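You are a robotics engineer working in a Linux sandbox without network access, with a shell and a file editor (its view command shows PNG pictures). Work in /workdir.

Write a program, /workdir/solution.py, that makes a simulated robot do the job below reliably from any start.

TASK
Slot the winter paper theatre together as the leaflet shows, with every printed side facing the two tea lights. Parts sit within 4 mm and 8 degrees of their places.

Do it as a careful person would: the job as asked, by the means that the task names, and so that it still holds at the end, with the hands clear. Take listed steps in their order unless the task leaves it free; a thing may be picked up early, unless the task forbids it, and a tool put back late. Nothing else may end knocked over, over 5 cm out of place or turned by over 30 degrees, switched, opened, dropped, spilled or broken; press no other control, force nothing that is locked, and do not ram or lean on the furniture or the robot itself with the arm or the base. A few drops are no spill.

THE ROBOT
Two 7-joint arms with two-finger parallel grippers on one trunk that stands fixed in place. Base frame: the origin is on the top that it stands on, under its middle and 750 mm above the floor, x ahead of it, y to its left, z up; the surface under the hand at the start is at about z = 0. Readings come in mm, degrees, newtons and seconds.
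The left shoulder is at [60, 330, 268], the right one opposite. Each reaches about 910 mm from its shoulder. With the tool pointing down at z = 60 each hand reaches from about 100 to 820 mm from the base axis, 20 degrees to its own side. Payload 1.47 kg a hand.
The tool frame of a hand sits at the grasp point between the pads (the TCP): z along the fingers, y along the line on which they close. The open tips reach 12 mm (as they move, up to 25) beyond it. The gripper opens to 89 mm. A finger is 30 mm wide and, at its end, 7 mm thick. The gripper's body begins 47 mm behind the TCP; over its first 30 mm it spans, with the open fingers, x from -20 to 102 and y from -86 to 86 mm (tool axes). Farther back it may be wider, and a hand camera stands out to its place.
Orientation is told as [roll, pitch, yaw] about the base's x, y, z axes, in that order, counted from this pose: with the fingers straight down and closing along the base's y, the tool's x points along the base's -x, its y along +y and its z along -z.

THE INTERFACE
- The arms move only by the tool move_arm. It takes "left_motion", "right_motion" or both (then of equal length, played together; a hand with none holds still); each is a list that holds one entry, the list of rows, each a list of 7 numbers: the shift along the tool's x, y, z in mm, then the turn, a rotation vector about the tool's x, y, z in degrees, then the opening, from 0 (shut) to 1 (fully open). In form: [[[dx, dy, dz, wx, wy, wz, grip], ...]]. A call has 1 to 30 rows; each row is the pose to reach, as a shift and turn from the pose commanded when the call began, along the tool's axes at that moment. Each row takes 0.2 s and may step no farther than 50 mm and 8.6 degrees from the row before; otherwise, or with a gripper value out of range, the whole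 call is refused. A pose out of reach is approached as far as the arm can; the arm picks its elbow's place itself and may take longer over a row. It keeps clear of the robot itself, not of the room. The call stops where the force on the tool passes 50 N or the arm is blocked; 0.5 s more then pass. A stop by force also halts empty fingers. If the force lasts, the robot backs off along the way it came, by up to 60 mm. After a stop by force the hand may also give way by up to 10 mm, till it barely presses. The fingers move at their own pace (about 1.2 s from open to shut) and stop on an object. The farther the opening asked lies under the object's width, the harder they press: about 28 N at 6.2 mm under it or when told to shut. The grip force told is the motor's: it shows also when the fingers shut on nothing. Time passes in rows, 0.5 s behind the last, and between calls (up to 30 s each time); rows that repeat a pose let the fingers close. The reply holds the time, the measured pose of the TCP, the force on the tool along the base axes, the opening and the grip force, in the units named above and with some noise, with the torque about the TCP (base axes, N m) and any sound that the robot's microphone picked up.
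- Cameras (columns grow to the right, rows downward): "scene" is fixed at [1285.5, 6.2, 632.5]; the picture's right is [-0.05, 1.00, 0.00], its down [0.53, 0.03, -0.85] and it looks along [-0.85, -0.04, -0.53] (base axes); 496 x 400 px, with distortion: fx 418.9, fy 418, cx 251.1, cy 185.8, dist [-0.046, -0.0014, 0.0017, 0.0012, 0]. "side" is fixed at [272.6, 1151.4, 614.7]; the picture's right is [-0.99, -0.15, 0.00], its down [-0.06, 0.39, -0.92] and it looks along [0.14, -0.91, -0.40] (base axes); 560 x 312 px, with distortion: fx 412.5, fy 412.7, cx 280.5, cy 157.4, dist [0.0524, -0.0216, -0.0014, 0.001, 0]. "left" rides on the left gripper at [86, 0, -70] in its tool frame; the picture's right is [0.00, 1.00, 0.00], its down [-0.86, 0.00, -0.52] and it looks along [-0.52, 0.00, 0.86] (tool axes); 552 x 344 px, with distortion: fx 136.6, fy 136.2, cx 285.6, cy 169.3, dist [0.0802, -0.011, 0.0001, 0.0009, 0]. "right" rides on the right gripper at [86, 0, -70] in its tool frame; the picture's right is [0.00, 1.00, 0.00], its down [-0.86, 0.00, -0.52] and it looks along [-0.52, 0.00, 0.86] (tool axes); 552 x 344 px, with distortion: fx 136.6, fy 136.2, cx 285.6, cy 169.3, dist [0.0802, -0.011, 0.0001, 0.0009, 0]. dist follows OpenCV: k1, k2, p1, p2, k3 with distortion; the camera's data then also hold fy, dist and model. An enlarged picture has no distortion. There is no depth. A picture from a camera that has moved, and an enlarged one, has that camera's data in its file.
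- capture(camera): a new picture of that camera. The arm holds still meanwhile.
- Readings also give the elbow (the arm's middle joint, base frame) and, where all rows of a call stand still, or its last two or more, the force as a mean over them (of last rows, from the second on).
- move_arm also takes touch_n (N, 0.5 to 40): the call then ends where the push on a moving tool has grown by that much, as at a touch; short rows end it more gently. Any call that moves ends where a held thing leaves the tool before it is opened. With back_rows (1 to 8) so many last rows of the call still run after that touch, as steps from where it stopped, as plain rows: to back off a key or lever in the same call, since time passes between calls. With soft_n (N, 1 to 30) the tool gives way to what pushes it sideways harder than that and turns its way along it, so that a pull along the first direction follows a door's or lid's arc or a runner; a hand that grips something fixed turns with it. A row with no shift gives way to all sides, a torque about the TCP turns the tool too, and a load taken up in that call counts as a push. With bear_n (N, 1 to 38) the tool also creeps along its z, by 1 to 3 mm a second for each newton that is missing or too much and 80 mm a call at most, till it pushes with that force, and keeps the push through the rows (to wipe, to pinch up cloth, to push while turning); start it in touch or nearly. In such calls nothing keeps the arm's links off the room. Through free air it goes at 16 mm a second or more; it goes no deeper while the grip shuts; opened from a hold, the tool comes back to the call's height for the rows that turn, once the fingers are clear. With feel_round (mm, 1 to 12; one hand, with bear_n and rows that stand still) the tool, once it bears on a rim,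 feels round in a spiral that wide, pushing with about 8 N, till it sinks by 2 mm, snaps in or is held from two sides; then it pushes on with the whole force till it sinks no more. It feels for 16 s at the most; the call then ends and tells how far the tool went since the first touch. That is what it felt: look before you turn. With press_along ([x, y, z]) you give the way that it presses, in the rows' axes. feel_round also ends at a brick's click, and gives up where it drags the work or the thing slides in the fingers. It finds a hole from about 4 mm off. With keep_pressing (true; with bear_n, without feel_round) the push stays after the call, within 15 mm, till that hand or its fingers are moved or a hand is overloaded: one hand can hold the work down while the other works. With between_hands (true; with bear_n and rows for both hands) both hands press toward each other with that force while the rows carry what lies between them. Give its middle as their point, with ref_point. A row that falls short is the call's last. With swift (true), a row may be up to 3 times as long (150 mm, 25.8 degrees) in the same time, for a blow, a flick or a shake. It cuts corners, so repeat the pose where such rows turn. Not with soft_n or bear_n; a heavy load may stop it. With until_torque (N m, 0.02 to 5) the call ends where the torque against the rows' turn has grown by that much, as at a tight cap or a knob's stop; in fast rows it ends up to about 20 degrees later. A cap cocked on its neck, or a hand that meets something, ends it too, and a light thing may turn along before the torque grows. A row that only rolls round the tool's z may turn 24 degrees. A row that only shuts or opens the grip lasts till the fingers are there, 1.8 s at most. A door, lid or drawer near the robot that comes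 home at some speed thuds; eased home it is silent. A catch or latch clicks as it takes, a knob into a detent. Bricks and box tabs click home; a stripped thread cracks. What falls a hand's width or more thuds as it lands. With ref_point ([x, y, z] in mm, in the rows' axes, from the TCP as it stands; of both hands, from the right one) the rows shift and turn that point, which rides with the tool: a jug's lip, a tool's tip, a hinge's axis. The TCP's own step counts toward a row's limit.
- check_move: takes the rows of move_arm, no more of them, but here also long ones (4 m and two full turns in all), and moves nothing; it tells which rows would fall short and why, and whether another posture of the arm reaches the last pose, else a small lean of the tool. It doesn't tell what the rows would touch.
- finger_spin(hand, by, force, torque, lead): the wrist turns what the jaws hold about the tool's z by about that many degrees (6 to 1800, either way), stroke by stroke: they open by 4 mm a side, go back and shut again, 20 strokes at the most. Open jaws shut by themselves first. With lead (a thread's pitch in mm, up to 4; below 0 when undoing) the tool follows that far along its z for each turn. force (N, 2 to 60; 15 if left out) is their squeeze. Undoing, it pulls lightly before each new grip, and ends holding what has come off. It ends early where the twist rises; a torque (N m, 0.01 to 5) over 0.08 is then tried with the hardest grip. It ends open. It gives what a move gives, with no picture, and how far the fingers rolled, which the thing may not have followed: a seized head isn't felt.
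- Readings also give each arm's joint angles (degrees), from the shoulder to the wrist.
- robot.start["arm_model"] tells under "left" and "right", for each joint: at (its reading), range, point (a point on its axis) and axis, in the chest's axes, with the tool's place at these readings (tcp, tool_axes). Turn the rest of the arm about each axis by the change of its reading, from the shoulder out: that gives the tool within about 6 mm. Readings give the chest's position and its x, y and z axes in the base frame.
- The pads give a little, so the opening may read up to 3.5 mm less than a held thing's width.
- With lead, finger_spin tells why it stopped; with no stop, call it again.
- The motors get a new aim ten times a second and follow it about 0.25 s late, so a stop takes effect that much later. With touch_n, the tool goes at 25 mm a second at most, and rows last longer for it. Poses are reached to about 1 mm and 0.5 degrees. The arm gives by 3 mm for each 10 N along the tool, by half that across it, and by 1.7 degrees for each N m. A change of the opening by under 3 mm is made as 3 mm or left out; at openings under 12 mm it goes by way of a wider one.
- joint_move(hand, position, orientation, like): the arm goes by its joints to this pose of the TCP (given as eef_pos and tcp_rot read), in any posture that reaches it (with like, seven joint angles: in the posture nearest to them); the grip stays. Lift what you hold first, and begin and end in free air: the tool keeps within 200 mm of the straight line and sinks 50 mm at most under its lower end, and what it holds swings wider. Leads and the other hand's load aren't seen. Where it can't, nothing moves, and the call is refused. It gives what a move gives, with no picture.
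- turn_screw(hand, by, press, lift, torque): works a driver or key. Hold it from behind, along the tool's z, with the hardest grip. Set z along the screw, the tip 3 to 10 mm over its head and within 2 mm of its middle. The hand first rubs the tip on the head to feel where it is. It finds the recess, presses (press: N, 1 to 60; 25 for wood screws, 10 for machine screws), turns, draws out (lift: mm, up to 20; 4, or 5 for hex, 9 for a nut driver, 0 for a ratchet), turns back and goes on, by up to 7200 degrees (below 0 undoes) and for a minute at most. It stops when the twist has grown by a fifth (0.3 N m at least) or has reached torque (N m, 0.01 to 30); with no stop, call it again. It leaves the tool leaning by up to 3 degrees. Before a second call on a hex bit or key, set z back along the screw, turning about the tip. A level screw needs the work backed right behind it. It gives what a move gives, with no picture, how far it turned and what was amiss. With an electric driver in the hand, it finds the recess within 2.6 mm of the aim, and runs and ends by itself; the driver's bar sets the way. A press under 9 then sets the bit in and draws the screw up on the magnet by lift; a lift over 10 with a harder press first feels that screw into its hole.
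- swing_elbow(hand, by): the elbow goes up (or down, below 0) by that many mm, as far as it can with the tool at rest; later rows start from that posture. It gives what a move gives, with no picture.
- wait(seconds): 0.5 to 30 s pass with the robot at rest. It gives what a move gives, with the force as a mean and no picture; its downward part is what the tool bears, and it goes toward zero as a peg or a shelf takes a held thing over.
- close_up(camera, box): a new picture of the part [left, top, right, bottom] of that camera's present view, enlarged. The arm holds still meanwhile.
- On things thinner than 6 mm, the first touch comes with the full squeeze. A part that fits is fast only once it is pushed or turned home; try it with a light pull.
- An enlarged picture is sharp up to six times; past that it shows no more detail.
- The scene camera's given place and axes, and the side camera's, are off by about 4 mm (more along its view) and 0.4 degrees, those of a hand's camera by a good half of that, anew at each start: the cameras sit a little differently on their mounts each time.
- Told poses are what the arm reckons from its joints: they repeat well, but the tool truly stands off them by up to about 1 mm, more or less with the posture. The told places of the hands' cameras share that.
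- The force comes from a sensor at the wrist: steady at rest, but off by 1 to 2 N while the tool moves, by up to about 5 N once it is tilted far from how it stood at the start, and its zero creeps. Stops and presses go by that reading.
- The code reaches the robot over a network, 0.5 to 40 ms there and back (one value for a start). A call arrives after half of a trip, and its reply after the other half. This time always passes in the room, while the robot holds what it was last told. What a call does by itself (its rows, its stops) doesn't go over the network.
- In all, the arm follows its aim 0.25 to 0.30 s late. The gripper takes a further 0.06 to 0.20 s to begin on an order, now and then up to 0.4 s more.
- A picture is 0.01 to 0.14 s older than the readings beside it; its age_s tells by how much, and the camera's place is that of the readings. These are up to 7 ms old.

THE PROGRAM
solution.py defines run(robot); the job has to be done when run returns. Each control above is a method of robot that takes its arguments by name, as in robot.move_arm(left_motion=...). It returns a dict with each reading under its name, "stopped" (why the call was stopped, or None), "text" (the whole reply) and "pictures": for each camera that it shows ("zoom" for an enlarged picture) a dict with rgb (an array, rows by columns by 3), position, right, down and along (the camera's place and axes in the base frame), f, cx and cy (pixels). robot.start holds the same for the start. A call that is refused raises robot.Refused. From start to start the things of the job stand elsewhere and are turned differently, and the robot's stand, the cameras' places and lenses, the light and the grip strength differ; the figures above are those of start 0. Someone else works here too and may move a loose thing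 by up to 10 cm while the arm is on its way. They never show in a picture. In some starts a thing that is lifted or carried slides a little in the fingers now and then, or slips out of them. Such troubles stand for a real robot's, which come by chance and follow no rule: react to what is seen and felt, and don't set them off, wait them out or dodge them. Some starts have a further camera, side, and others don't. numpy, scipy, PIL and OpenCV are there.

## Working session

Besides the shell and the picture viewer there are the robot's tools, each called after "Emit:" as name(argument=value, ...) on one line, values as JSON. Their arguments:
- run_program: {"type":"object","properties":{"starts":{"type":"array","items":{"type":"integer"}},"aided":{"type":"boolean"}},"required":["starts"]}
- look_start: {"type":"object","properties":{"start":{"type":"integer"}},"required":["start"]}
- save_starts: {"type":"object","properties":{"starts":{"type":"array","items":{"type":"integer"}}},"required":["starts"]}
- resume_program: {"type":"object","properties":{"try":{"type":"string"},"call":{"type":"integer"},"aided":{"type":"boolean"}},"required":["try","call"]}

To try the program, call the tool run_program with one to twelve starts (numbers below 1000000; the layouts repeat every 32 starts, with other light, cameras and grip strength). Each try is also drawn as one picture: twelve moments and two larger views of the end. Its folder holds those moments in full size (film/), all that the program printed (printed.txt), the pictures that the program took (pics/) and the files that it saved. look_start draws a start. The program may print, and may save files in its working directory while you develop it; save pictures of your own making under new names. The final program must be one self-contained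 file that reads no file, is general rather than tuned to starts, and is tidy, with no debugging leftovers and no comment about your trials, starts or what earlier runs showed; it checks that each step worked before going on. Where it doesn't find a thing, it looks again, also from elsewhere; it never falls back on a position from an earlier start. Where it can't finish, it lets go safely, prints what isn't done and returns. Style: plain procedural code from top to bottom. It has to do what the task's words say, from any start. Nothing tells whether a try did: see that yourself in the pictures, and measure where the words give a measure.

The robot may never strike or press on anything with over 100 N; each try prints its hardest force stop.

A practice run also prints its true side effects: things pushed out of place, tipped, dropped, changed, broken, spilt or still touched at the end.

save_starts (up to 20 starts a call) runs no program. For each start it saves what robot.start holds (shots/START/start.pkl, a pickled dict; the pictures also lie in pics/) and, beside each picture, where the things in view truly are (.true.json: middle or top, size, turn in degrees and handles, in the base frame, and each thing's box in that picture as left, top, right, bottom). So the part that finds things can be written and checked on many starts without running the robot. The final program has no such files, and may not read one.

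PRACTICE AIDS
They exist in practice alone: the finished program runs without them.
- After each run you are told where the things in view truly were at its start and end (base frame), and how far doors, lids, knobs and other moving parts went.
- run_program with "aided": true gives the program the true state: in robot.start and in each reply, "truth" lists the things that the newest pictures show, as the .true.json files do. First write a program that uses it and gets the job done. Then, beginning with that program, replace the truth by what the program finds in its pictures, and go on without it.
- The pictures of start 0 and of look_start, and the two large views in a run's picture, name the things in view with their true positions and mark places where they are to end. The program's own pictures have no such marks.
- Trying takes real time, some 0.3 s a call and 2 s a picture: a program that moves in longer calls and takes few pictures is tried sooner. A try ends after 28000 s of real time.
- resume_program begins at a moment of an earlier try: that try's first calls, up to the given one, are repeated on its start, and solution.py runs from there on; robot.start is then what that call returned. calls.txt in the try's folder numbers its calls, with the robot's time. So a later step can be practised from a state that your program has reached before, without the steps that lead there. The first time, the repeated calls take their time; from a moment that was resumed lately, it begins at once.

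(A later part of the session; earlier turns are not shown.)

```bash
cd /workdir && ls && wc -l src/* dev/* && cat src/10_head.py src/20_geom.py src/22_kit.py src/25_look.py
```

```text
__pycache__
build.sh
dev
mont.py
pics
runs
shots
solution.py
src
start0
truth.py
v
    16 src/10_head.py
    89 src/20_geom.py
    38 src/22_kit.py
    39 src/25_look.py
    33 src/30_find.py
   103 src/32_fit.py
    96 src/40_arm.py
   153 src/50_move.py
   260 src/55_see.py
   271 src/60_job.py
     1 dev/D.pkl
     0 dev/D3.pkl
     1 dev/LF.pkl
    35 dev/an.py
    61 dev/base0.py
    14 dev/cal1.py
    74 dev/debug.py
    44 dev/eng0.py
    25 dev/kin0.py
    30 dev/lib.py
     9 dev/m1.py
    40 dev/m2.py
    16 dev/m3.py
     9 dev/m4.py
    12 dev/m5.py
    13 dev/m6.py
    12 dev/m7.py
    11 dev/mkres.py
     8 dev/resume_state.pkl
     9 dev/s1.py
    14 dev/s2.py
    12 dev/s3.py
    11 dev/s4.py
    13 dev/s5.py
     6 dev/s6.py
    14 dev/t1.py
    19 dev/t2.py
    22 dev/t3.py
    15 dev/t4.py
    14 dev/t5.py
    20 dev/x1.py
  1682 total
"""Slots the winter paper theatre together in the order of its leaflet.

Lengths are in mm and angles in degrees. A pose is a 4 x 4 matrix in the base frame. A card's own frame has its
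origin in the middle of its lower edge, x along that edge, z up and the printed side toward -y. The front of the
stage, with the tea lights, is toward -y as well.
"""
import cv2
import numpy as np
from numpy.linalg import inv, norm
from scipy.spatial.transform import Rotation

HANDS = ("left", "right")


class Unfinished(Exception):
    """Why the job cannot go on."""


# ---------------------------------------------------------------- poses and pictures

def pose(x=0.0, y=0.0, z=0.0, yaw=0.0, pitch=0.0, roll=0.0):
    result = np.eye(4)
    result[:3, :3] = Rotation.from_euler("xyz", [roll, pitch, yaw], degrees=True).as_matrix()
    result[:3, 3] = x, y, z
    return result


def twist(six):
    """The pose made of a shift and a rotation vector."""
    result = pose(*six[:3])
    result[:3, :3] = Rotation.from_rotvec(six[3:], degrees=True).as_matrix()
    return result


def untwist(frame):
    return np.r_[frame[:3, 3], Rotation.from_matrix(frame[:3, :3]).as_rotvec(degrees=True)]


def yaw_of(frame):
    return np.degrees(np.arctan2(-frame[0, 1], frame[1, 1]))


def at(frame, points):
    return np.asarray(points, float) @ frame[:3, :3].T + frame[:3, 3]


def grid(*axes):
    return np.stack(np.meshgrid(*axes, indexing="ij"), -1).reshape(-1, len(axes)).astype(float)


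def span(reach, step):
    return np.arange(-round(reach / step), round(reach / step) + 1) * step


def ring(radius, z, count):
    angles = np.arange(count) * 2 * np.pi / count
    return np.c_[radius * np.cos(angles), radius * np.sin(angles), np.full(count, z)]


def as_view(picture):
    """A picture together with its camera's pose (x right, y down, z along the view)."""
    frame = pose(*picture["position"])
    frame[:3, :3] = Rotation.from_matrix(np.c_[picture["right"], picture["down"], picture["along"]]).as_matrix()
    return {**picture, "pose": frame, "rgb": picture["rgb"].astype(np.float32)}


def project(view, points):
    """Pixel columns and rows of points; what lies behind the camera falls outside the picture."""
    to_camera = inv(view["pose"]).astype(np.float32)
    x, y, z = np.moveaxis(np.asarray(points, np.float32) @ to_camera[:3, :3].T + to_camera[:3, 3], -1, 0)
    ahead = z > 0.3 * np.abs(x) + 0.3 * np.abs(y)
    x, y = x / np.where(ahead, z, 1), y / np.where(ahead, z, 1)
    if view.get("dist") is not None:
        square = np.minimum(x * x + y * y, 6)
        scale = 1 + square * (float(view["dist"][0]) + square * float(view["dist"][1]))
        x, y = x * scale, y * scale
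    return (np.where(ahead, float(view["f"]) * x + float(view["cx"]), np.float32(-99)),
            float(view.get("fy", view["f"])) * y + float(view["cy"]))


def sample(view, image, points):
    """The values of an image of that view where the points show; zero outside it."""
    columns, rows = (a.reshape(-1, a.shape[-1]) for a in project(view, points))
    return cv2.remap(image, columns, rows, cv2.INTER_LINEAR).reshape(points.shape[:-1] + image.shape[2:])


def in_view(view, points):
    columns, rows = project(view, points)
    height, width = view["rgb"].shape[:2]
    return (columns > 2) & (columns < width - 3) & (rows > 2) & (rows < height - 3)


def placed(frame, shifts, points):
    """The points of a thing at `frame` after each of the shifts (x, y, yaw) in its own axes."""
    cos, sin = np.cos(np.radians(shifts[:, 2:])), np.sin(np.radians(shifts[:, 2:]))
    x, y, z = points.T
    moved = np.stack([shifts[:, :1] + cos * x - sin * y, shifts[:, 1:2] + sin * x + cos * y, z + 0 * cos], -1)
    return at(frame, moved)


def best_shifts(score, shifts, count=1):
    """The shifts that score highest, and their scores."""
    scores = np.concatenate([score(shifts[i:i + 4000]) for i in range(0, len(shifts), 4000)])
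    order = np.argsort(-scores)[:count]
    return shifts[order], scores[order]


# ---------------------------------------------------------------- the kit

def card(rack, in_rack, on_stage, width, height, grip, sink=12, foot=20, jaws=(20, 0, 14)):
    """A card: where it stands in its rack (x, y, yaw) and on the stage (x, y, z, yaw), its size, how high over its
    lower edge the finger tips take it, how deep it sinks into its place, the width of its foot, and the jaws'
    opening to come over it, to hold it and to let it go."""
    return {"rack": rack, "in_rack": pose(*in_rack[:2], 5, in_rack[2]), "on_stage": pose(*on_stage), "width": width,
            "height": height, "grip": grip, "sink": sink, "foot": foot, "jaws": jaws}


def panel(in_rack, on_stage):
    return card("panel rack", (0, in_rack, 0), (0, on_stage, 6), 150, 112, 92, foot=150)


# All parts, in the order of the leaflet.
CARDS = {
    "cottage": card("figure rack", (-35, -23.5, 0), (22, 70, 6), 42, 64, 32),
    "deer": card("figure rack", (35, -23.5, 0), (-16, 40, 6), 42, 58, 26),
    "fox": card("figure rack", (0, -78.5, 0), (26, 10, 6), 44, 48, 24),
    "snowman": card("figure rack", (65, -78.5, 0), (-40, -20, 6), 24, 57, 28),
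    "night sky": panel(80, 85),
    "hill": panel(-40, 55),
    "forest": panel(40, 25),
    "icicles": panel(-80, -5),
    "curtain": panel(0, -35),
    "first comb": card("panel rack", (154, 0, 90), (-64, 25, 102, 90), 140, 30, 18.5, 16, 140),
    "second comb": card("panel rack", (118, 0, 90), (64, 25, 102, 90), 140, 30, 18.5, 16, 140),
    "moon crest": card("figure rack", (0, 78.5, 0), (0, 85, 120), 146, 48, 11, foot=146),
    "star crest": card("figure rack", (0, 31.5, 0), (0, -35, 120), 146, 45, 13, foot=146),
    "sleigh": card("figure rack", (-65, -78.5, 0), (0, -70, 6), 42, 35, 18.5, jaws=(52, 35, 46)),
}
LIGHTS = {name: {"on_stage": pose(x, -70, 12), "height": 35, "grip": 7, "sink": 6, "jaws": (52, 31.5, 45)}
          for name, x in (("first tea light", -62), ("second tea light", 62))}
PARTS = {**CARDS, **LIGHTS}
PANELS = ("night sky", "hill", "forest", "icicles", "curtain")
COMBS = ("first comb", "second comb")

LEAFLET_LEAN = pose(z=4, roll=-30)

# The wooden plates of the racks, in which the cards stand: middle (x, y) and half sizes.
PLATES = {"figure rack": [(0, 0, 85, 95)], "panel rack": [(0, 0, 83, 100), (136, 0, 30, 80)]}
FIGURE_TRAY = ((-118, 147), (-193, 108))

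# Colours as log(red / green), log(blue / green) and log(green), each less that of the table top: mean and spread.
COLOURS = {
    "white": ((0.0, 0.01, 0.1), (0.035, 0.045, 0.22)),
    "blue": ((-0.1, 0.13, -0.05), (0.045, 0.06, 0.25)),
    "lilac": ((0.01, 0.12, 0.0), (0.035, 0.045, 0.2)),
    "wood": ((0.13, -0.26, -0.12), (0.06, 0.11, 0.25)),
    "flame": ((0.05, -0.27, 0.0), (0.04, 0.1, 0.2)),
    "navy": ((-0.2, 0.55, -1.3), (0.2, 0.25, 0.6)),
}

# Where each thing shows a colour, in its own frame: (colour, weight, points). A weight below 0 forbids the colour.
MARKS = {
    "stage": [
        ("blue", 0.6, grid(span(84, 28), span(90, 30), [18])),
        ("blue", -0.6, np.r_[grid([-116, 116], span(90, 30), [0]), grid(span(90, 30), [-121, 121], [0])])],
    "figure rack": [
        ("wood", 0.5, grid(span(76, 38), [-87, -50, 5, 55, 88], [13])),
        ("lilac", 0.3, np.r_[grid([-100, 100, 130], span(90, 45), [5]), grid(span(90, 45), [-110, -175], [5])]),
        ("white", 0.2, np.r_[grid([-135, 165], span(90, 45) - 40, [0]), grid(span(90, 45), [-212, 128], [0])])],
    "panel rack": [
        ("wood", 0.4, np.r_[grid([-79, 79], [-94, -60, -20, 20, 60, 94], [13]), grid([136], span(70, 20), [13])]),
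        ("lilac", 0.4, np.r_[grid(span(110, 37) + 45, [-118, 122, 155], [5]), grid([95], span(90, 45), [5])]),
        ("white", 0.2, np.r_[grid([-108, 198], span(120, 40) + 20, [0]), grid(span(90, 45) + 45, [-150, 190], [0])])],
    "leaflet": [
        ("white", 0.7, at(LEAFLET_LEAN, np.r_[grid(span(200, 100), [0], [28, 50, 115, 140, 200, 235]),
                                              grid([-150, -50, 50, 150], [0], [5, 172]),
                                              grid([100, 150, 195], [0], [290])])),
        ("white", -0.7, at(LEAFLET_LEAN, grid([-162, -138, -62, -38, 38, 62, 138, 162], [0],
                                              [35, 55, 120, 140, 207, 225])))],
    "tea light": [("flame", 0.5, ring(1.5, 25, 4)), ("white", 1.0, ring(12, 19, 12))],
}
NIGHT_SKY_MARK = ("navy", 0.25, grid(span(60, 20), [80], [92, 108]))
```

```bash
cd /workdir && cat src/30_find.py src/32_fit.py src/40_arm.py src/50_move.py
```

```text
# ---------------------------------------------------------------- finding things roughly, by colour

def colour_maps(view):
    """For each named colour, how well each pixel matches it, with the table top taken as white."""
    logs = np.log(cv2.GaussianBlur(view["rgb"], (0, 0), 0.7) + 3)
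    tones = np.dstack([logs[..., 0] - logs[..., 1], logs[..., 2] - logs[..., 1], logs[..., 1]])
    top = grid(np.arange(50, 750, 15), np.arange(-650, 650, 15), [0])
    seen = sample(view, tones, top[None])[0][in_view(view, top)]
    seen = seen[seen[:, 2] >= np.percentile(seen[:, 2], 90) - 0.4]
    company = (norm((seen[::4, None] - seen[None]) / [0.025, 0.025, 0.15], axis=2) < 1).sum(1)
    tones -= seen[::4][company.argmax()]
    return {name: np.exp(-0.5 * (((tones - mean) / spread) ** 2).sum(2)).astype(np.float32)
            for name, (mean, spread) in COLOURS.items()}


def find_by_colour(view, marks, around, reach, taken=(), apart=260, step=16, yaws=range(0, 360, 10)):
    """The pose near `around` at which a thing's coloured marks fit the view best, and how well (0 to 1)."""
    maps = colour_maps(view)

    def score(shifts):
        shares = [sample(view, maps[colour], placed(around, shifts, points)).mean(1) for colour, _, points in marks]
        return np.prod([(share if mark[1] > 0 else 1 - share) ** abs(mark[1]) for share, mark in zip(shares, marks)], 0)

    shifts = grid(span(reach, step), span(reach, step), yaws)
    for other in taken:
        shifts = shifts[norm(shifts[:, :2] - (inv(around) @ other)[:2, 3], axis=1) > apart]
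    shifts, _ = best_shifts(score, shifts, 30)
    for size, count in ((step / 2, 10), (step / 4, 5), (step / 8, 1)):
        nearby = grid(span(2, 1), span(2, 1), span(1, 0.5) * (len(yaws) > 1)) * size
        shifts, scores = best_shifts(score, np.unique((shifts[:, None] + nearby).reshape(-1, 3), axis=0), count)
    return around @ pose(*shifts[0, :2], 0, shifts[0, 2]), scores[0]


# ---------------------------------------------------------------- measuring things exactly, by their edges

BRIGHTER, WARMER = np.ones(3) / 3, np.array([1.0, 0, -1])


def outline(corners, tint, spacing=3.0, face=(0, 0, 1)):
    """Samples along a line of corners, each with its point, its normal (to the right, seen from `face`), its
    direction, and the tint: the weights of red, green and blue that step up by 1 or more along that normal."""
    samples = []
    for start, end in zip(np.array(corners[:-1], float), np.array(corners[1:], float)):
        along, count = (end - start) / norm(end - start), max(1, round(norm(end - start) / spacing))
        samples += [(start + (end - start) * (i + 0.5) / count, np.cross(along, face), along, tint)
                    for i in range(count)]
    return np.array(samples)


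def rectangle(x, y, z, half_x, half_y, tint, spacing=3.0):
    corners = [(x + i * half_x, y + j * half_y, z) for i, j in ((-1, -1), (1, -1), (1, 1), (-1, 1), (-1, -1))]
    return outline(corners, tint, spacing)


def plate_edges(eye, x, y, top, bottom, half_x, half_y, tint):
    """A plate's silhouette from `eye`: the upper edge of the far sides and the lower edge of the near ones."""
    samples = rectangle(x, y, top, half_x, half_y, tint)
    samples[((eye - samples[:, 0]) * samples[:, 1]).sum(1) > 0, 0, 2] = bottom
    return samples


def hidden(eye, points, boxes):
    """Which of the points lie behind one of the boxes."""
    boxes = np.asarray(boxes)
    start = np.einsum("bi,bij->bj", eye - boxes[:, :3, 3], boxes[:, :3, :3])
    way = np.einsum("ni,bij->nbj", points - eye, boxes[:, :3, :3]) + 1e-9
    ends = np.array([(side * (boxes[:, 3, :3] + 1.5) - start) / way for side in (-1, 1)])
    enter, leave = ends.min(0).max(2), ends.max(0).min(2)
    return ((enter < leave) & (enter > 0) & (enter < 1)).any(1)


def edge_score(view, frame, edges, shifts, width):
    """For each shift of the thing, the mean evidence for its edges, from -1 to 1."""
    inner, outer = (sample(view, view["rgb"], placed(frame, shifts, edges[:, 0] + side * width * edges[:, 1]))
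                    for side in (-1, 1))
    return np.clip(((outer - inner) * edges[:, 3]).sum(2) / 2, -1, 1).mean(1)


def edge_offsets(view, frame, edges, reach):
    """How far along its normal each edge shows from its place, and whether it shows at all."""
    steps = span(reach + 0.75, 0.15)
    profile = sum(sample(view, view["rgb"], at(frame, (edges[:, 0] + i * edges[:, 2])[:, None]
                                                + steps[:, None] * edges[:, None, 1])) for i in (-0.8, 0, 0.8))
    profile = cv2.GaussianBlur((profile * edges[:, None, 3]).sum(2) / 3, (5, 1), 1.2)
    rise = profile[:, 8:] - profile[:, :-8]
    peak, rows = rise[:, 1:-1].argmax(1) + 1, np.arange(len(edges))
    before, top, after = (rise[rows, peak + i] for i in (-1, 0, 1))
    offsets = steps[peak + 4] + 0.15 * np.clip((before - after) / (2 * (before - 2 * top + after) - 1e-9), -1, 1)
    return offsets, (top > 0.5) & (top >= np.maximum(before, after))


def offset_slopes(view, frame, edges, moved):
    """How the edges' offsets grow with a twist of the frame `moved`, were the edges to go with it."""
    points, normals, alongs = at(frame, edges[:, 0]), edges[:, 1] @ frame[:3, :3].T, edges[:, 2] @ frame[:3, :3].T
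    planes = np.cross(alongs, points - view["pose"][:3, 3])
    planes /= (planes * normals).sum(1, keepdims=True)
    return np.c_[planes @ moved[:3, :3], np.radians(np.cross(points - moved[:3, 3], planes) @ moved[:3, :3])]


def solve_robustly(slopes, offsets, expected, spreads, scale):
    """The change that explains most of the offsets, held toward `expected` where they tell little."""
    change = np.zeros(slopes.shape[1])
    for wide in (4, 2, 1, 1, 1):
        weights = 1 / (1 + ((offsets - slopes @ change) / (wide * scale)) ** 2) ** 2
        change = np.linalg.solve(slopes.T * weights @ slopes + np.diag(1 / np.square(spreads)),
                                 slopes.T * weights @ offsets + expected / np.square(spreads))
    return change


def search_edges(view, frame, edges, reach, turn, step=2.0):
    """The pose within `reach` and `turn` of the frame at which the edges show best, and their score."""
    shifts = grid(span(reach, step), span(reach, step), span(turn, 1.2))
    shifts, _ = best_shifts(lambda rows: edge_score(view, frame, edges[::2], rows, 0.85 * step), shifts, 5)
    nearby = grid(span(2, 1) * 0.375 * step, span(2, 1) * 0.375 * step, span(0.8, 0.4) * (turn > 0))
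    shifts, scores = best_shifts(lambda rows: edge_score(view, frame, edges, rows, step / 2),
                                 (shifts[:, None] + nearby).reshape(-1, 3))
    return frame @ pose(*shifts[0, :2], 0, shifts[0, 2]), scores[0]


def fit_edges(view, frame, edges, spreads, height=None):
    """Refines a pose so that the edges fit, as far as the spreads allow; a thing that stands is held to `height`."""
    for reach in (1.8, 1.2, 0.9):
        offsets, seen = edge_offsets(view, frame, edges, reach)
        expected = [0, 0, 0 if height is None else height - frame[2, 3], 0, 0, 0]
        slopes = offset_slopes(view, frame, edges, frame)
        frame = frame @ twist(solve_robustly(slopes[seen], offsets[seen], expected, spreads, 0.4))
    return frame


def borne_out(view, frame, edges):
    """The share of the edges that show at their places, across x or across y, whichever is less."""
    offsets, seen = edge_offsets(view, frame, edges, 0.9)
    weights = edges[:, 1, :2] ** 2
    return (weights[seen & (np.abs(offsets) < 0.7)].sum(0) / (weights.sum(0) + 3)).min()


# ---------------------------------------------------------------- the arm and what it may touch

DOWN = np.diag([-1.0, 1.0, -1.0, 1.0])


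def forward(arm, joints):
    """For rows of joint angles: the tool's poses, and a point on each joint's axis and its direction."""
    turn, shift = np.tile(np.eye(3), (len(joints), 1, 1)), np.tile(arm["chest"], (len(joints), 1))
    points, axes = [], []
    for i, change in enumerate((joints - arm["at"]).T):
        points.append(turn @ arm["point"][i] + shift)
        axes.append(turn @ arm["axis"][i])
        step = Rotation.from_rotvec(axes[i] * change[:, None], degrees=True).as_matrix()
        turn, shift = step @ turn, (step @ (shift - points[i])[..., None])[..., 0] + points[i]
    tools = np.tile(np.eye(4), (len(joints), 1, 1))
    tools[:, :3, :3], tools[:, :3, 3] = turn @ arm["tool_axes"].T, turn @ arm["tcp"] + shift
    return tools, np.stack(points, 1), np.stack(axes, 1)


def solve_joints(arm, tools):
    """Elbow-up joint angles for the tool poses, and the room that each leaves to the arm's limits in degrees."""
    tools = np.asarray(tools)
    side = -np.sign(arm["point"][0, 1])
    bearing = np.degrees(np.arctan2(*(tools[:, :2, 3] - arm["point"][0, :2]).T[::-1]))
    yaws = np.array([yaw_of(tool) for tool in tools])
    joints = np.tile([0.0, 10, 0, 90, 0, 80, 0], (len(tools), 1))
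    joints[:, 0], joints[:, 6] = side * bearing, -side * ((yaws - bearing) % 360 - 180)
    free = [0, 1, 3, 4, 5, 6]
    for _ in range(18):
        now, points, axes = forward(arm, joints)
        turn = Rotation.from_matrix(tools[:, :3, :3] @ now[:, :3, :3].transpose(0, 2, 1)).as_rotvec()
        miss = np.c_[tools[:, :3, 3] - now[:, :3, 3], 200 * turn]
        slopes = np.dstack([np.cross(axes, now[:, None, :3, 3] - points), 200 * axes])[:, free]
        step = np.linalg.solve(slopes @ slopes.transpose(0, 2, 1) + 200 * np.eye(6), slopes @ miss[..., None])
        joints[:, free] += np.degrees(np.clip(step[..., 0], -0.3, 0.3))
    joints[:, 6] = (joints[:, 6] + 180) % 360 - 180
    room = np.minimum(joints - arm["range"][:, 0], arm["range"][:, 1] - joints).min(1)
    room = np.minimum(room, np.minimum(joints[:, 3] - 28, joints[:, 5] - 10))
    return joints, np.where(norm(miss, axis=1) < 1, room, -norm(miss, axis=1))


def box(frame, x, y, z):
    """A box that spans these ranges of the frame: its pose, with its half sizes in the last row."""
    result = frame @ pose(np.mean(x), np.mean(y), np.mean(z))
    result[3, :3] = np.ptp([x, y, z], axis=1) / 2
    return result


def card_box(name, frame):
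    half = CARDS[name]["width"] / 2
    return box(frame, (-half, half), (-1.5, 1.5), (0, CARDS[name]["height"]))


def tip_reach(width):
    """How far the finger tips stand beyond the TCP at this opening."""
    return np.sqrt(55 ** 2 - (width / 2 - 8.6) ** 2) - 30


def hand_boxes(tool, width):
    tip, half = tip_reach(width), width / 2
    boxes = [box(tool, (-20, 20), (-max(52, half + 42), max(52, half + 42)), (-50, tip - 58)),
             box(tool, (-38, 38), (-52, 52), (-150, -47)),
             box(tool, (-58, 0), (-25, 25), (-122, -78)),
             box(tool, (0, 102), (-24, 24), (-92, -53))]
    for side in (-1, 1):
        for thick, back, front in ((7, 12, 0), (12, 34, 12), (18, 60, 34)):
            boxes.append(box(tool, (-15.5, 15.5), (side * half, side * (half + thick)), (tip - back, tip - front)))
    return boxes


def box_gap(ones, others):
    """The least gap between two sets of boxes, along the axes that part them; negative where they overlap."""
    a, b = np.asarray(ones)[:, None], np.asarray(others)[None]
    a_axes, b_axes = np.broadcast_arrays(a[..., :3, :3].swapaxes(2, 3), b[..., :3, :3].swapaxes(2, 3))
    crossed = np.cross(a_axes[:, :, :, None], b_axes[:, :, None]).reshape(*a_axes.shape[:2], 9, 3)
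    axes = np.concatenate([a_axes, b_axes, crossed / (norm(crossed, axis=3, keepdims=True) + 1e-9)], 2)
    gaps = (np.abs(axes @ (a - b)[..., :3, 3:])[..., 0] - (np.abs(axes @ a[..., :3, :3]) * a[..., 3:, :3]).sum(3)
            - (np.abs(axes @ b[..., :3, :3]) * b[..., 3:, :3]).sum(3))
    return np.where(norm(axes, axis=3) > 0.9, gaps, -np.inf).max(2).min()


def arm_gaps(arm, joints, boxes):
    """For rows of joint angles, the least gap between the arm's links and the boxes."""
    tools, points, axes = forward(arm, joints)
    bend = points[:, 4] + axes[:, 4] * ((points[:, 3] - points[:, 4]) * axes[:, 4]).sum(1)[:, None]
    wrist = tools[:, :3, 3] - 247 * tools[:, :3, 2]
    links = ((points[:, 1], points[:, 2], 76), (points[:, 2], points[:, 3], 70), (points[:, 3], bend, 60),
             (bend, points[:, 4], 58), (points[:, 4], wrist, 62), (wrist, wrist + 110 * tools[:, :3, 2], 52))
    boxes = np.asarray(boxes)
    gaps = []
    for start, end, radius in links:
        inside = np.einsum("snbi,bij->snbj", np.linspace(start, end, 16)[:, :, None] - boxes[:, :3, 3], boxes[:, :3, :3])
        gaps.append(norm(np.maximum(np.abs(inside) - boxes[:, 3, :3], 0), axis=3).min((0, 2)) - radius)
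    return np.min(gaps, 0)


# ---------------------------------------------------------------- what is known of the table, and moving over it

# Filled by run(): the robot and its last reading, the arms and cameras, each hand's opening and load, the pose of
# each loose thing, and for each part the name of the thing that it stands on, with its pose on that thing.
state = {}


def call(control, **arguments):
    reply = getattr(state["robot"], control)(**arguments)
    if "left_eef_pos" in reply:
        state["reading"] = reply
    return reply


def tool_pose(hand):
    roll, pitch, yaw = state["reading"][hand + "_tcp_rot"]
    return pose(*state["reading"][hand + "_eef_pos"], yaw, pitch, roll) @ DOWN


def grip_width(hand):
    return state["reading"][hand + "_grip_width"]


def raised(frame, by):
    return pose(z=by) @ frame


def part_boxes(name, frame):
    if name in LIGHTS:
        return [box(frame @ pose(yaw=yaw), (-17.2, 17.2), (-7.5, 7.5), (0, 17)) for yaw in (0, 45, 90, 135)] + [
            box(frame, (-4, 4), (-4, 4), (17, 35))]
    return [card_box(name, frame)]


def part_pose(name):
    support, local = state["parts"][name]
    return (tool_pose(support) if support in HANDS else state["poses"][support]) @ local


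def fixed_boxes():
    """The leaflet and the pole between the arms."""
    return [box(state["poses"]["leaflet"] @ LEAFLET_LEAN, (-212, 212), (-2, 3), (0, 300)),
            box(np.eye(4), (-45, 45), (-45, 45), (0, 700))]


def standing_boxes(without=None):
    """The parts that stand on the table, in a rack or on the stage."""
    return [each for name, (support, _) in state["parts"].items() if name != without and support not in HANDS
            for each in part_boxes(name, part_pose(name))]


def low_boxes():
    """The table, the stage and the racks."""
    poses = state["poses"]
    return [box(np.eye(4), (-999, 1999), (-1999, 1999), (-99, 0)), box(poses["stage"], (-95, 95), (-100, 100), (0, 18)),
            box(poses["figure rack"], *FIGURE_TRAY, (0, 7))] + [
        box(poses[rack], (x - half_x, x + half_x), (y - half_y, y + half_y), (0, 13))
        for rack in PLATES for x, y, half_x, half_y in PLATES[rack]]


def held_boxes(hand, tool):
    return [each for name, (support, local) in state["parts"].items() if support == hand
            for each in part_boxes(name, tool @ local)]


def comfort(hand, tools, width, rise=0, own=(), name=None):
    """For each tool pose, the least clearance on the way straight down to it from `rise` higher; below 0 where it
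    is out of reach or touches something. Only the fingers may be close to the boxes `own` of the part in hand."""
    arm, heights = state["arms"][hand], np.linspace(0, rise, 3 if rise else 1)
    joints, room = solve_joints(arm, [raised(tool, height) for tool in tools for height in heights])
    scores = np.minimum(2 * room, arm_gaps(arm, joints, fixed_boxes())).reshape(len(tools), -1).min(1)
    fixed, loose = fixed_boxes(), standing_boxes(name) + low_boxes()
    for i in np.flatnonzero(scores > -5):
        for height in heights:
            boxes = hand_boxes(raised(tools[i], height), width)
            finger_gap = box_gap(boxes[4:], loose)
            scores[i] = min(scores[i], box_gap(boxes, fixed) - 5, 4 * box_gap(boxes[:4], loose + list(own)),
                            99 if finger_gap > 0.8 else finger_gap - 10)
    return scores


def route_clearance(hand, route):
    """The least clearance of arm, hand and load while the joints go straight from posture to posture."""
    arm = state["arms"][hand]
    joints = np.concatenate([np.linspace(start, end, 2 + int(np.abs(end - start).max() / 5))
                             for start, end in zip(route[:-1], route[1:])])
    boxes = fixed_boxes() + standing_boxes() + low_boxes()
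    return min(arm_gaps(arm, joints, fixed_boxes()).min(),
               *(box_gap(hand_boxes(tool, grip_width(hand)) + held_boxes(hand, tool), boxes)
                 for tool in forward(arm, joints)[0]))


def joint_move(hand, joints, tool):
    call("joint_move", hand=hand, position=tool[:3, 3].tolist(), like=joints.tolist(),
         orientation=Rotation.from_matrix((tool @ DOWN)[:3, :3]).as_euler("xyz", degrees=True).tolist())


def travel(hand, target):
    """Takes the hand through free air to the target, as high as it takes to keep clear; tells if it got there."""
    arm = state["arms"][hand]
    goal = solve_joints(arm, [target])[0][0]
    for _ in range(3):
        start = np.array(state["reading"][hand + "_joint angles"], float)
        wanted = min(20, route_clearance(hand, [start, start]) - 3, route_clearance(hand, [goal, goal]) - 3)
        routes = [[start, goal]] if abs(goal[0] - start[0]) < 50 else []
        for lift in np.outer((0, 8, 16, 28, 42), (0, -1, 0, 0, 0, 1, 0)):
            routes.append([start, (start + goal) / 2 + lift, goal])
            routes.append([start, start + lift, (start + goal) / 2 + lift, goal + lift, goal])
        for route in routes:
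            if route_clearance(hand, route) < wanted:
                continue
            try:
                for joints in route[1:-1]:
                    joint_move(hand, joints, forward(arm, joints[None])[0][0])
                joint_move(hand, goal, target)
            except state["robot"].Refused as refusal:
                print("   refused", refusal)  # debug
                if np.abs(state["reading"][hand + "_joint angles"] - start).max() < 2:
                    continue
            break
        call("wait", seconds=0.8)
        if norm(untwist(inv(tool_pose(hand)) @ target)) < 6:
            return True
    return False


def glide(hand, target, step=25, **options):
    """Moves the tool straight to the target, `step` mm a row; tells why it stopped short, if it did."""
    while True:
        way = untwist(inv(tool_pose(hand)) @ target)
        count = int(np.ceil(max(norm(way[:3]) / step, norm(way[3:]) / 5, 1)))
        rows = [[*(way * min(i / count, 1)).tolist(), state["grips"][hand]] for i in range(1, min(count + 1, 29) + 1)]
        stopped = call("move_arm", **{hand + "_motion": [rows]}, **options)["stopped"]
        if stopped or count <= 29:
            return stopped


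def set_grip(hand, width):
    state["grips"][hand] = float(np.clip((width + 1.6) / 92.8, 0, 1)) if width else 0.0
    call("move_arm", **{hand + "_motion": [[[0, 0, 0, 0, 0, 0, state["grips"][hand]]] * 3]})


def park(hand):
    side = np.sign(state["arms"][hand]["point"][0, 1])
    target = pose(330, 540 * side, 390, 180) @ DOWN
    return norm(tool_pose(hand)[:3, 3] - target[:3, 3]) < 20 or travel(hand, target)


def bring(hand, target):
    """Gets the other hand out of the way, then this one to the target."""
    return park(HANDS[hand == "left"]) and travel(hand, target)
```

```bash
cd /workdir && cat src/55_see.py
```

```text
# ---------------------------------------------------------------- looking

def whole_view(camera, tool=None):
    """What the camera takes in as it stands now, or with its hand at `tool`, without a new picture."""
    view = state["cameras"][camera]
    if camera in HANDS:
        return {**view, "pose": (tool_pose(camera) if tool is None else tool) @ view["pose"]}
    return view


def look(camera, points):
    """A picture of that camera, enlarged to what holds the points."""
    whole = whole_view(camera)
    size = np.array(whole["rgb"].shape[1::-1])
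    pixels = np.clip(np.c_[project(whole, points)], 0, size)
    half = np.clip(np.ptp(pixels, axis=0) / 2 + 3, size[0] / 12, size / 2)
    middle = np.clip((pixels.min(0) + pixels.max(0)) / 2, half, size - half)
    corners = np.r_[middle - half, middle + half].astype(int).tolist()
    view = as_view(call("close_up", camera=camera, box=corners)["pictures"]["zoom"])
    view["pose"] = view["pose"] @ state["corrections"].get(camera, np.eye(4))
    return view


def around(frame, reach):
    return at(frame, ring(reach, 15, 16))


def shown(view, points, tools, without=None):
    """Which of the points the view shows, past the parts and the hands at these tool poses."""
    blockers = fixed_boxes() + standing_boxes(without)
    for hand, tool in tools.items():
        boxes = hand_boxes(tool, grip_width(hand))
        blockers += boxes[:3] + boxes[4:] + held_boxes(hand, tool)
    return in_view(view, points) & ~hidden(view["pose"][:3, 3], points, blockers)


def visible(view, frame, edges, without=None):
    return edges[shown(view, at(frame, edges[:, 0]), {hand: tool_pose(hand) for hand in HANDS}, without)]


def outlooks(hands, points, height, turns=range(-150, 180, 30)):
    """Hands and tool poses from which to look down on the points, the fullest and most comfortable views first."""
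    middle, found = points.mean(0)[:2], []
    for hand in hands:
        bearing = np.degrees(np.arctan2(*(middle - state["arms"][hand]["point"][0, :2])[::-1]))
        options = [(pose(*middle, height + up, bearing) @ pose(-back, yaw=180 + turn) @ DOWN @ pose(-50), back + up)
                   for back in (0, 60, 120, 200, 280) for up in (0, 70) for turn in turns]
        for (tool, cost), room in zip(options, comfort(hand, [tool for tool, _ in options], 30)):
            if room > 15:
                share = shown(whole_view(hand, tool), points, {hand: tool}).mean()
                found.append((cost + 4 * max(0, 40 - room) - 500 * share, hand, tool))
    return [(hand, tool) for _, hand, tool in sorted(found, key=lambda option: option[0])]


def views_from_above(points, height=360):
    """Yields views of the points from up to three places, by a hand that holds something or else by either."""
    hands = [support for support, _ in state["parts"].values() if support in HANDS] or HANDS
    for hand, tool in outlooks(hands, points, height)[:21:7]:
        if bring(hand, tool):
            yield look(hand, points)


def views_from_afar():
    """Yields whole views of the table from the fixed cameras, then from the hands' cameras."""
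    for camera in sorted(state["cameras"], key=lambda name: (name in HANDS, name)):
        yield as_view(call("capture", camera=camera)["pictures"][camera])


# ---------------------------------------------------------------- the stage, the racks and the leaflet

def rim_edges(view, thing):
    """The edges round the stage, or round a rack's plates, that the view should show."""
    frame = state["poses"][thing]
    eye = at(inv(frame), view["pose"][:3, 3])
    if thing == "stage":
        return visible(view, frame, plate_edges(eye, 0, 0, 18, 0, 95.2, 100.3, WARMER / 10))
    return visible(view, frame, np.concatenate([plate_edges(eye, x, y, 13, 5, half_x, half_y, -WARMER / 20)
                                                for x, y, half_x, half_y in PLATES[thing]]))


def thing_edges(view, thing):
    """A thing's rim, and on the stage the empty slots too."""
    slots = [rectangle(*card["on_stage"][:2, 3], 17, card["foot"] / 2 + 0.15, 1.75, BRIGHTER / 25)
             for name, card in CARDS.items()
             if thing == "stage" and card["on_stage"][2, 3] < 18 and state["parts"][name][0] != "stage"]
    return np.concatenate([rim_edges(view, thing)] + [visible(view, state["poses"][thing], slot) for slot in slots])


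def measure(view, thing, reach):
    """Refines the pose of the stage or a rack from a hand's view; tells if the view bore it out."""
    poses = state["poses"]
    before = poses[thing]
    for each_reach in (reach, 2):
        edges = thing_edges(view, thing)
        if len(edges) >= 30:
            poses[thing], _ = search_edges(view, poses[thing], edges, each_reach, each_reach / 3)
    edges, rim = thing_edges(view, thing), rim_edges(view, thing)
    if len(rim) >= 30:
        poses[thing] = fit_edges(view, poses[thing], edges, (9, 9, 0.6, 1e-3, 1e-3, 5), 0)
        support = min(borne_out(view, poses[thing], rim), borne_out(view, poses[thing], edges))
        print("   measure", thing, untwist(inv(before) @ poses[thing])[[0, 1, 2, 5]].round(2), "z", poses[thing][2, 3].round(2), round(support, 2), len(rim), len(edges))  # debug
        draw(view, poses[thing], edges)  # debug
        if support >= 0.5:
            return True
    poses[thing] = before
    return False


def guess(view, thing, near=pose(400), reach=720, step=16):
    """A thing's pose as its colours suggest it, and how well they fit."""
    marks = MARKS[thing] + [NIGHT_SKY_MARK] * (thing == "panel rack" == state["parts"]["night sky"][0])
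    taken = [state["poses"]["figure rack"]] if thing == "panel rack" else []
    return find_by_colour(view, marks, near, reach, taken, step=step)


def recognise(view, thing, reach):
    """Finds the stage or a rack anew within `reach` of where it was, by its colours and then by its edges."""
    poses = state["poses"]
    before = poses[thing]
    rough, score = guess(view, thing, before, reach, 12)
    print("   recognise", thing, untwist(inv(before) @ rough)[[0, 1, 5]].round(), round(score, 2))  # debug
    options = []
    for turn in range(0, 360, 90 if thing == "stage" else 360):
        poses[thing] = rough @ pose(yaw=turn)
        edges = thing_edges(view, thing)
        options += [search_edges(view, poses[thing], edges, 14, 5)] if len(edges) >= 30 else []
    if options:
        poses[thing] = max(options, key=lambda option: option[1])[0]
        if measure(view, thing, 3):
            return True
    poses[thing] = before
    return False


def search(thing, reach):
    """Looks for the stage or a rack from above, first where it was, then where the other cameras suggest."""
    if any(recognise(view, thing, reach) for view in views_from_above(around(state["poses"][thing], 130 + reach))):
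        return True
    for far_view in views_from_afar():
        state["poses"][thing], _ = guess(far_view, thing)
        if any(recognise(view, thing, 72) for view in views_from_above(around(state["poses"][thing], 200))):
            return True
    return False


def measure_leaflet():
    """Refines the leaflet's pose by its outline, since the arms pass close to it; tells if that showed."""
    poses = state["poses"]
    corners = at(LEAFLET_LEAN, [(-210, 0, 0), (210, 0, 0), (210, 0, 297), (-210, 0, 297), (-210, 0, 0)])
    edges = outline(corners, -BRIGHTER / 6, 6, -LEAFLET_LEAN[:3, 1])
    for view in views_from_above(at(poses["leaflet"] @ LEAFLET_LEAN, grid(span(240, 120), [-30], [-20, 150, 310])), 400):
        frame, score = guess(view, "leaflet", poses["leaflet"], 56, 8)
        frame, edge_share = search_edges(view, frame, edges[in_view(view, at(frame, edges[:, 0]))], 21, 5, 3.5)
        keep("leaflet", view); draw(view, frame, edges)  # debug
        print("leaflet", frame[:2, 3].round(), round(yaw_of(frame)), round(score, 2), round(edge_share, 2))  # debug
        if score > 0.45 and edge_share > 0.4:
            poses["leaflet"] = frame
            return True
    return False


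def calibrate(hand):
    """Finds how the camera truly sits on the hand, from views of the stage with the wrist turned."""
    spots = [spot @ pose(50) for _, spot in outlooks([hand], around(state["poses"]["stage"], 50), 220, [0])]
    rounds = ([spot @ pose(yaw=turn) for turn in span(150, 75)] + [spot @ pose(-40, 50, -20, 150)] for spot in spots)
    sightings = []
    for tool in next((tools for tools in rounds if comfort(hand, tools, 30).min() >= 15), []):
        if bring(hand, tool):
            view = look(hand, around(state["poses"]["stage"], 145))
            if measure(view, "stage", 12):
                stage, edges = state["poses"]["stage"], thing_edges(view, "stage")
                offsets, seen = edge_offsets(view, stage, edges, 1.2)
                rays = at(inv(view["pose"]) @ stage, edges[:, 0] + offsets[:, None] * edges[:, 1])
                sightings.append((view["pose"], rays[seen], edges[seen]))
    if len(sightings) < 3:
        return
    stage, correction = state["poses"]["stage"], np.eye(4)
    for _ in range(4):
        slopes, offsets = [], []
        for camera, rays, edges in sightings:
            view = {"pose": camera @ correction}
            eye, seen_at = at(inv(stage), view["pose"][:3, 3]), at(inv(stage) @ view["pose"], rays)
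            on_stage = eye + (seen_at - eye) * ((edges[:, 0, 2] - eye[2]) / (seen_at[:, 2] - eye[2]))[:, None]
            offsets.append(((on_stage - edges[:, 0]) * edges[:, 1]).sum(1))
            slopes.append(np.c_[offset_slopes(view, stage, edges, stage),
                                -offset_slopes(view, stage, edges, view["pose"])])
        expected = np.r_[0, 0, -stage[2, 3], 0, 0, 0, -untwist(correction)]
        change = solve_robustly(np.concatenate(slopes), np.concatenate(offsets), expected,
                                [99, 99, 0.1, 1e-3, 1e-3, 99, 2, 2, 4, 0.3, 0.3, 0.3], 0.5)
        stage, correction = stage @ twist(change[:6]), correction @ twist(change[6:])
    print("calibrated", hand, untwist(correction).round(2), np.array([np.median(np.abs(o)) for o in offsets]))  # debug
    state["poses"]["stage"], state["corrections"][hand] = stage, correction


# ---------------------------------------------------------------- the tea lights

def light_height(frame):
    """The height of what a tea light there stands on: the tray or the table."""
    x, y, _ = at(inv(state["poses"]["figure rack"]), frame[:3, 3])
    (left, right), (front, back) = FIGURE_TRAY
    return 5 if left < x < right and front < y < back else 0


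def spot_light(view, name, middle, reach):
    """Looks for a tea light other than the one already known, and notes where it stands; tells if it shows."""
    others = [part_pose(other) for other in LIGHTS if other in state["parts"] and other != name]
    frame, score = find_by_colour(view, MARKS["tea light"], pose(*middle[:2, 3], 3), reach, others, 30, 3, [0])
    print("   light", name, frame[:3, 3].round(), round(score, 2))  # debug
    if score > 0.4:
        state["poses"][name], state["parts"][name] = pose(*frame[:2, 3], light_height(frame)), (name, np.eye(4))
    return score > 0.4


def search_light(name):
    """Looks for a tea light round the figures' tray, then round the stage and the other tray."""
    for thing in ("figure rack", "stage", "panel rack"):
        middle = state["poses"][thing] @ pose(15, -30)
        if any(spot_light(view, name, middle, 330) for view in views_from_above(around(middle, 260))):
            return True
    return False


def measure_light(view, name):
    """Refines the pose of a tea light that stands loose, by the rim of its top; tells if the view bore it out."""
    frame, rim = state["poses"][name], ring(18.4, 16.7, 48)
    edges = visible(view, frame, outline(np.r_[rim, rim[:1]], -np.array([0.4, 1, -0.4]) / 8), name)
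    if len(edges) < 20:
        return False
    frame, _ = search_edges(view, frame, edges, 10, 0)
    frame = fit_edges(view, frame, edges, (9, 9, 0.3, 1e-3, 1e-3, 1e-3), light_height(frame))
    print("   measure", name, (frame - state["poses"][name])[:3, 3].round(2), round(borne_out(view, frame, edges), 2), len(edges))  # debug
    draw(view, frame, edges)  # debug
    if borne_out(view, frame, edges) < 0.4:
        return False
    state["poses"][name] = frame
    return True


def survey():
    """Finds the leaflet, the stage, the racks and the tea lights, and sets the hands' cameras right."""
    for hand in HANDS:
        glide(hand, raised(tool_pose(hand), 400 - tool_pose(hand)[2, 3]))
        set_grip(hand, 20)
    for view in views_from_afar():
        for thing in ("leaflet", "stage", "figure rack", "panel rack"):
            state["poses"][thing], score = guess(view, thing)
            print(thing, state["poses"][thing][:2, 3].round(), round(yaw_of(state["poses"][thing])), round(score, 2))  # debug
        if measure_leaflet():
            break
    else:
        raise Unfinished("the leaflet cannot be found")
    for thing in ("panel rack", "figure rack", "stage"):
        if not search(thing, 72):
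            raise Unfinished(f"the {thing} cannot be found")
    for hand in HANDS:
        calibrate(hand)
    for name in LIGHTS:
        search_light(name)
```

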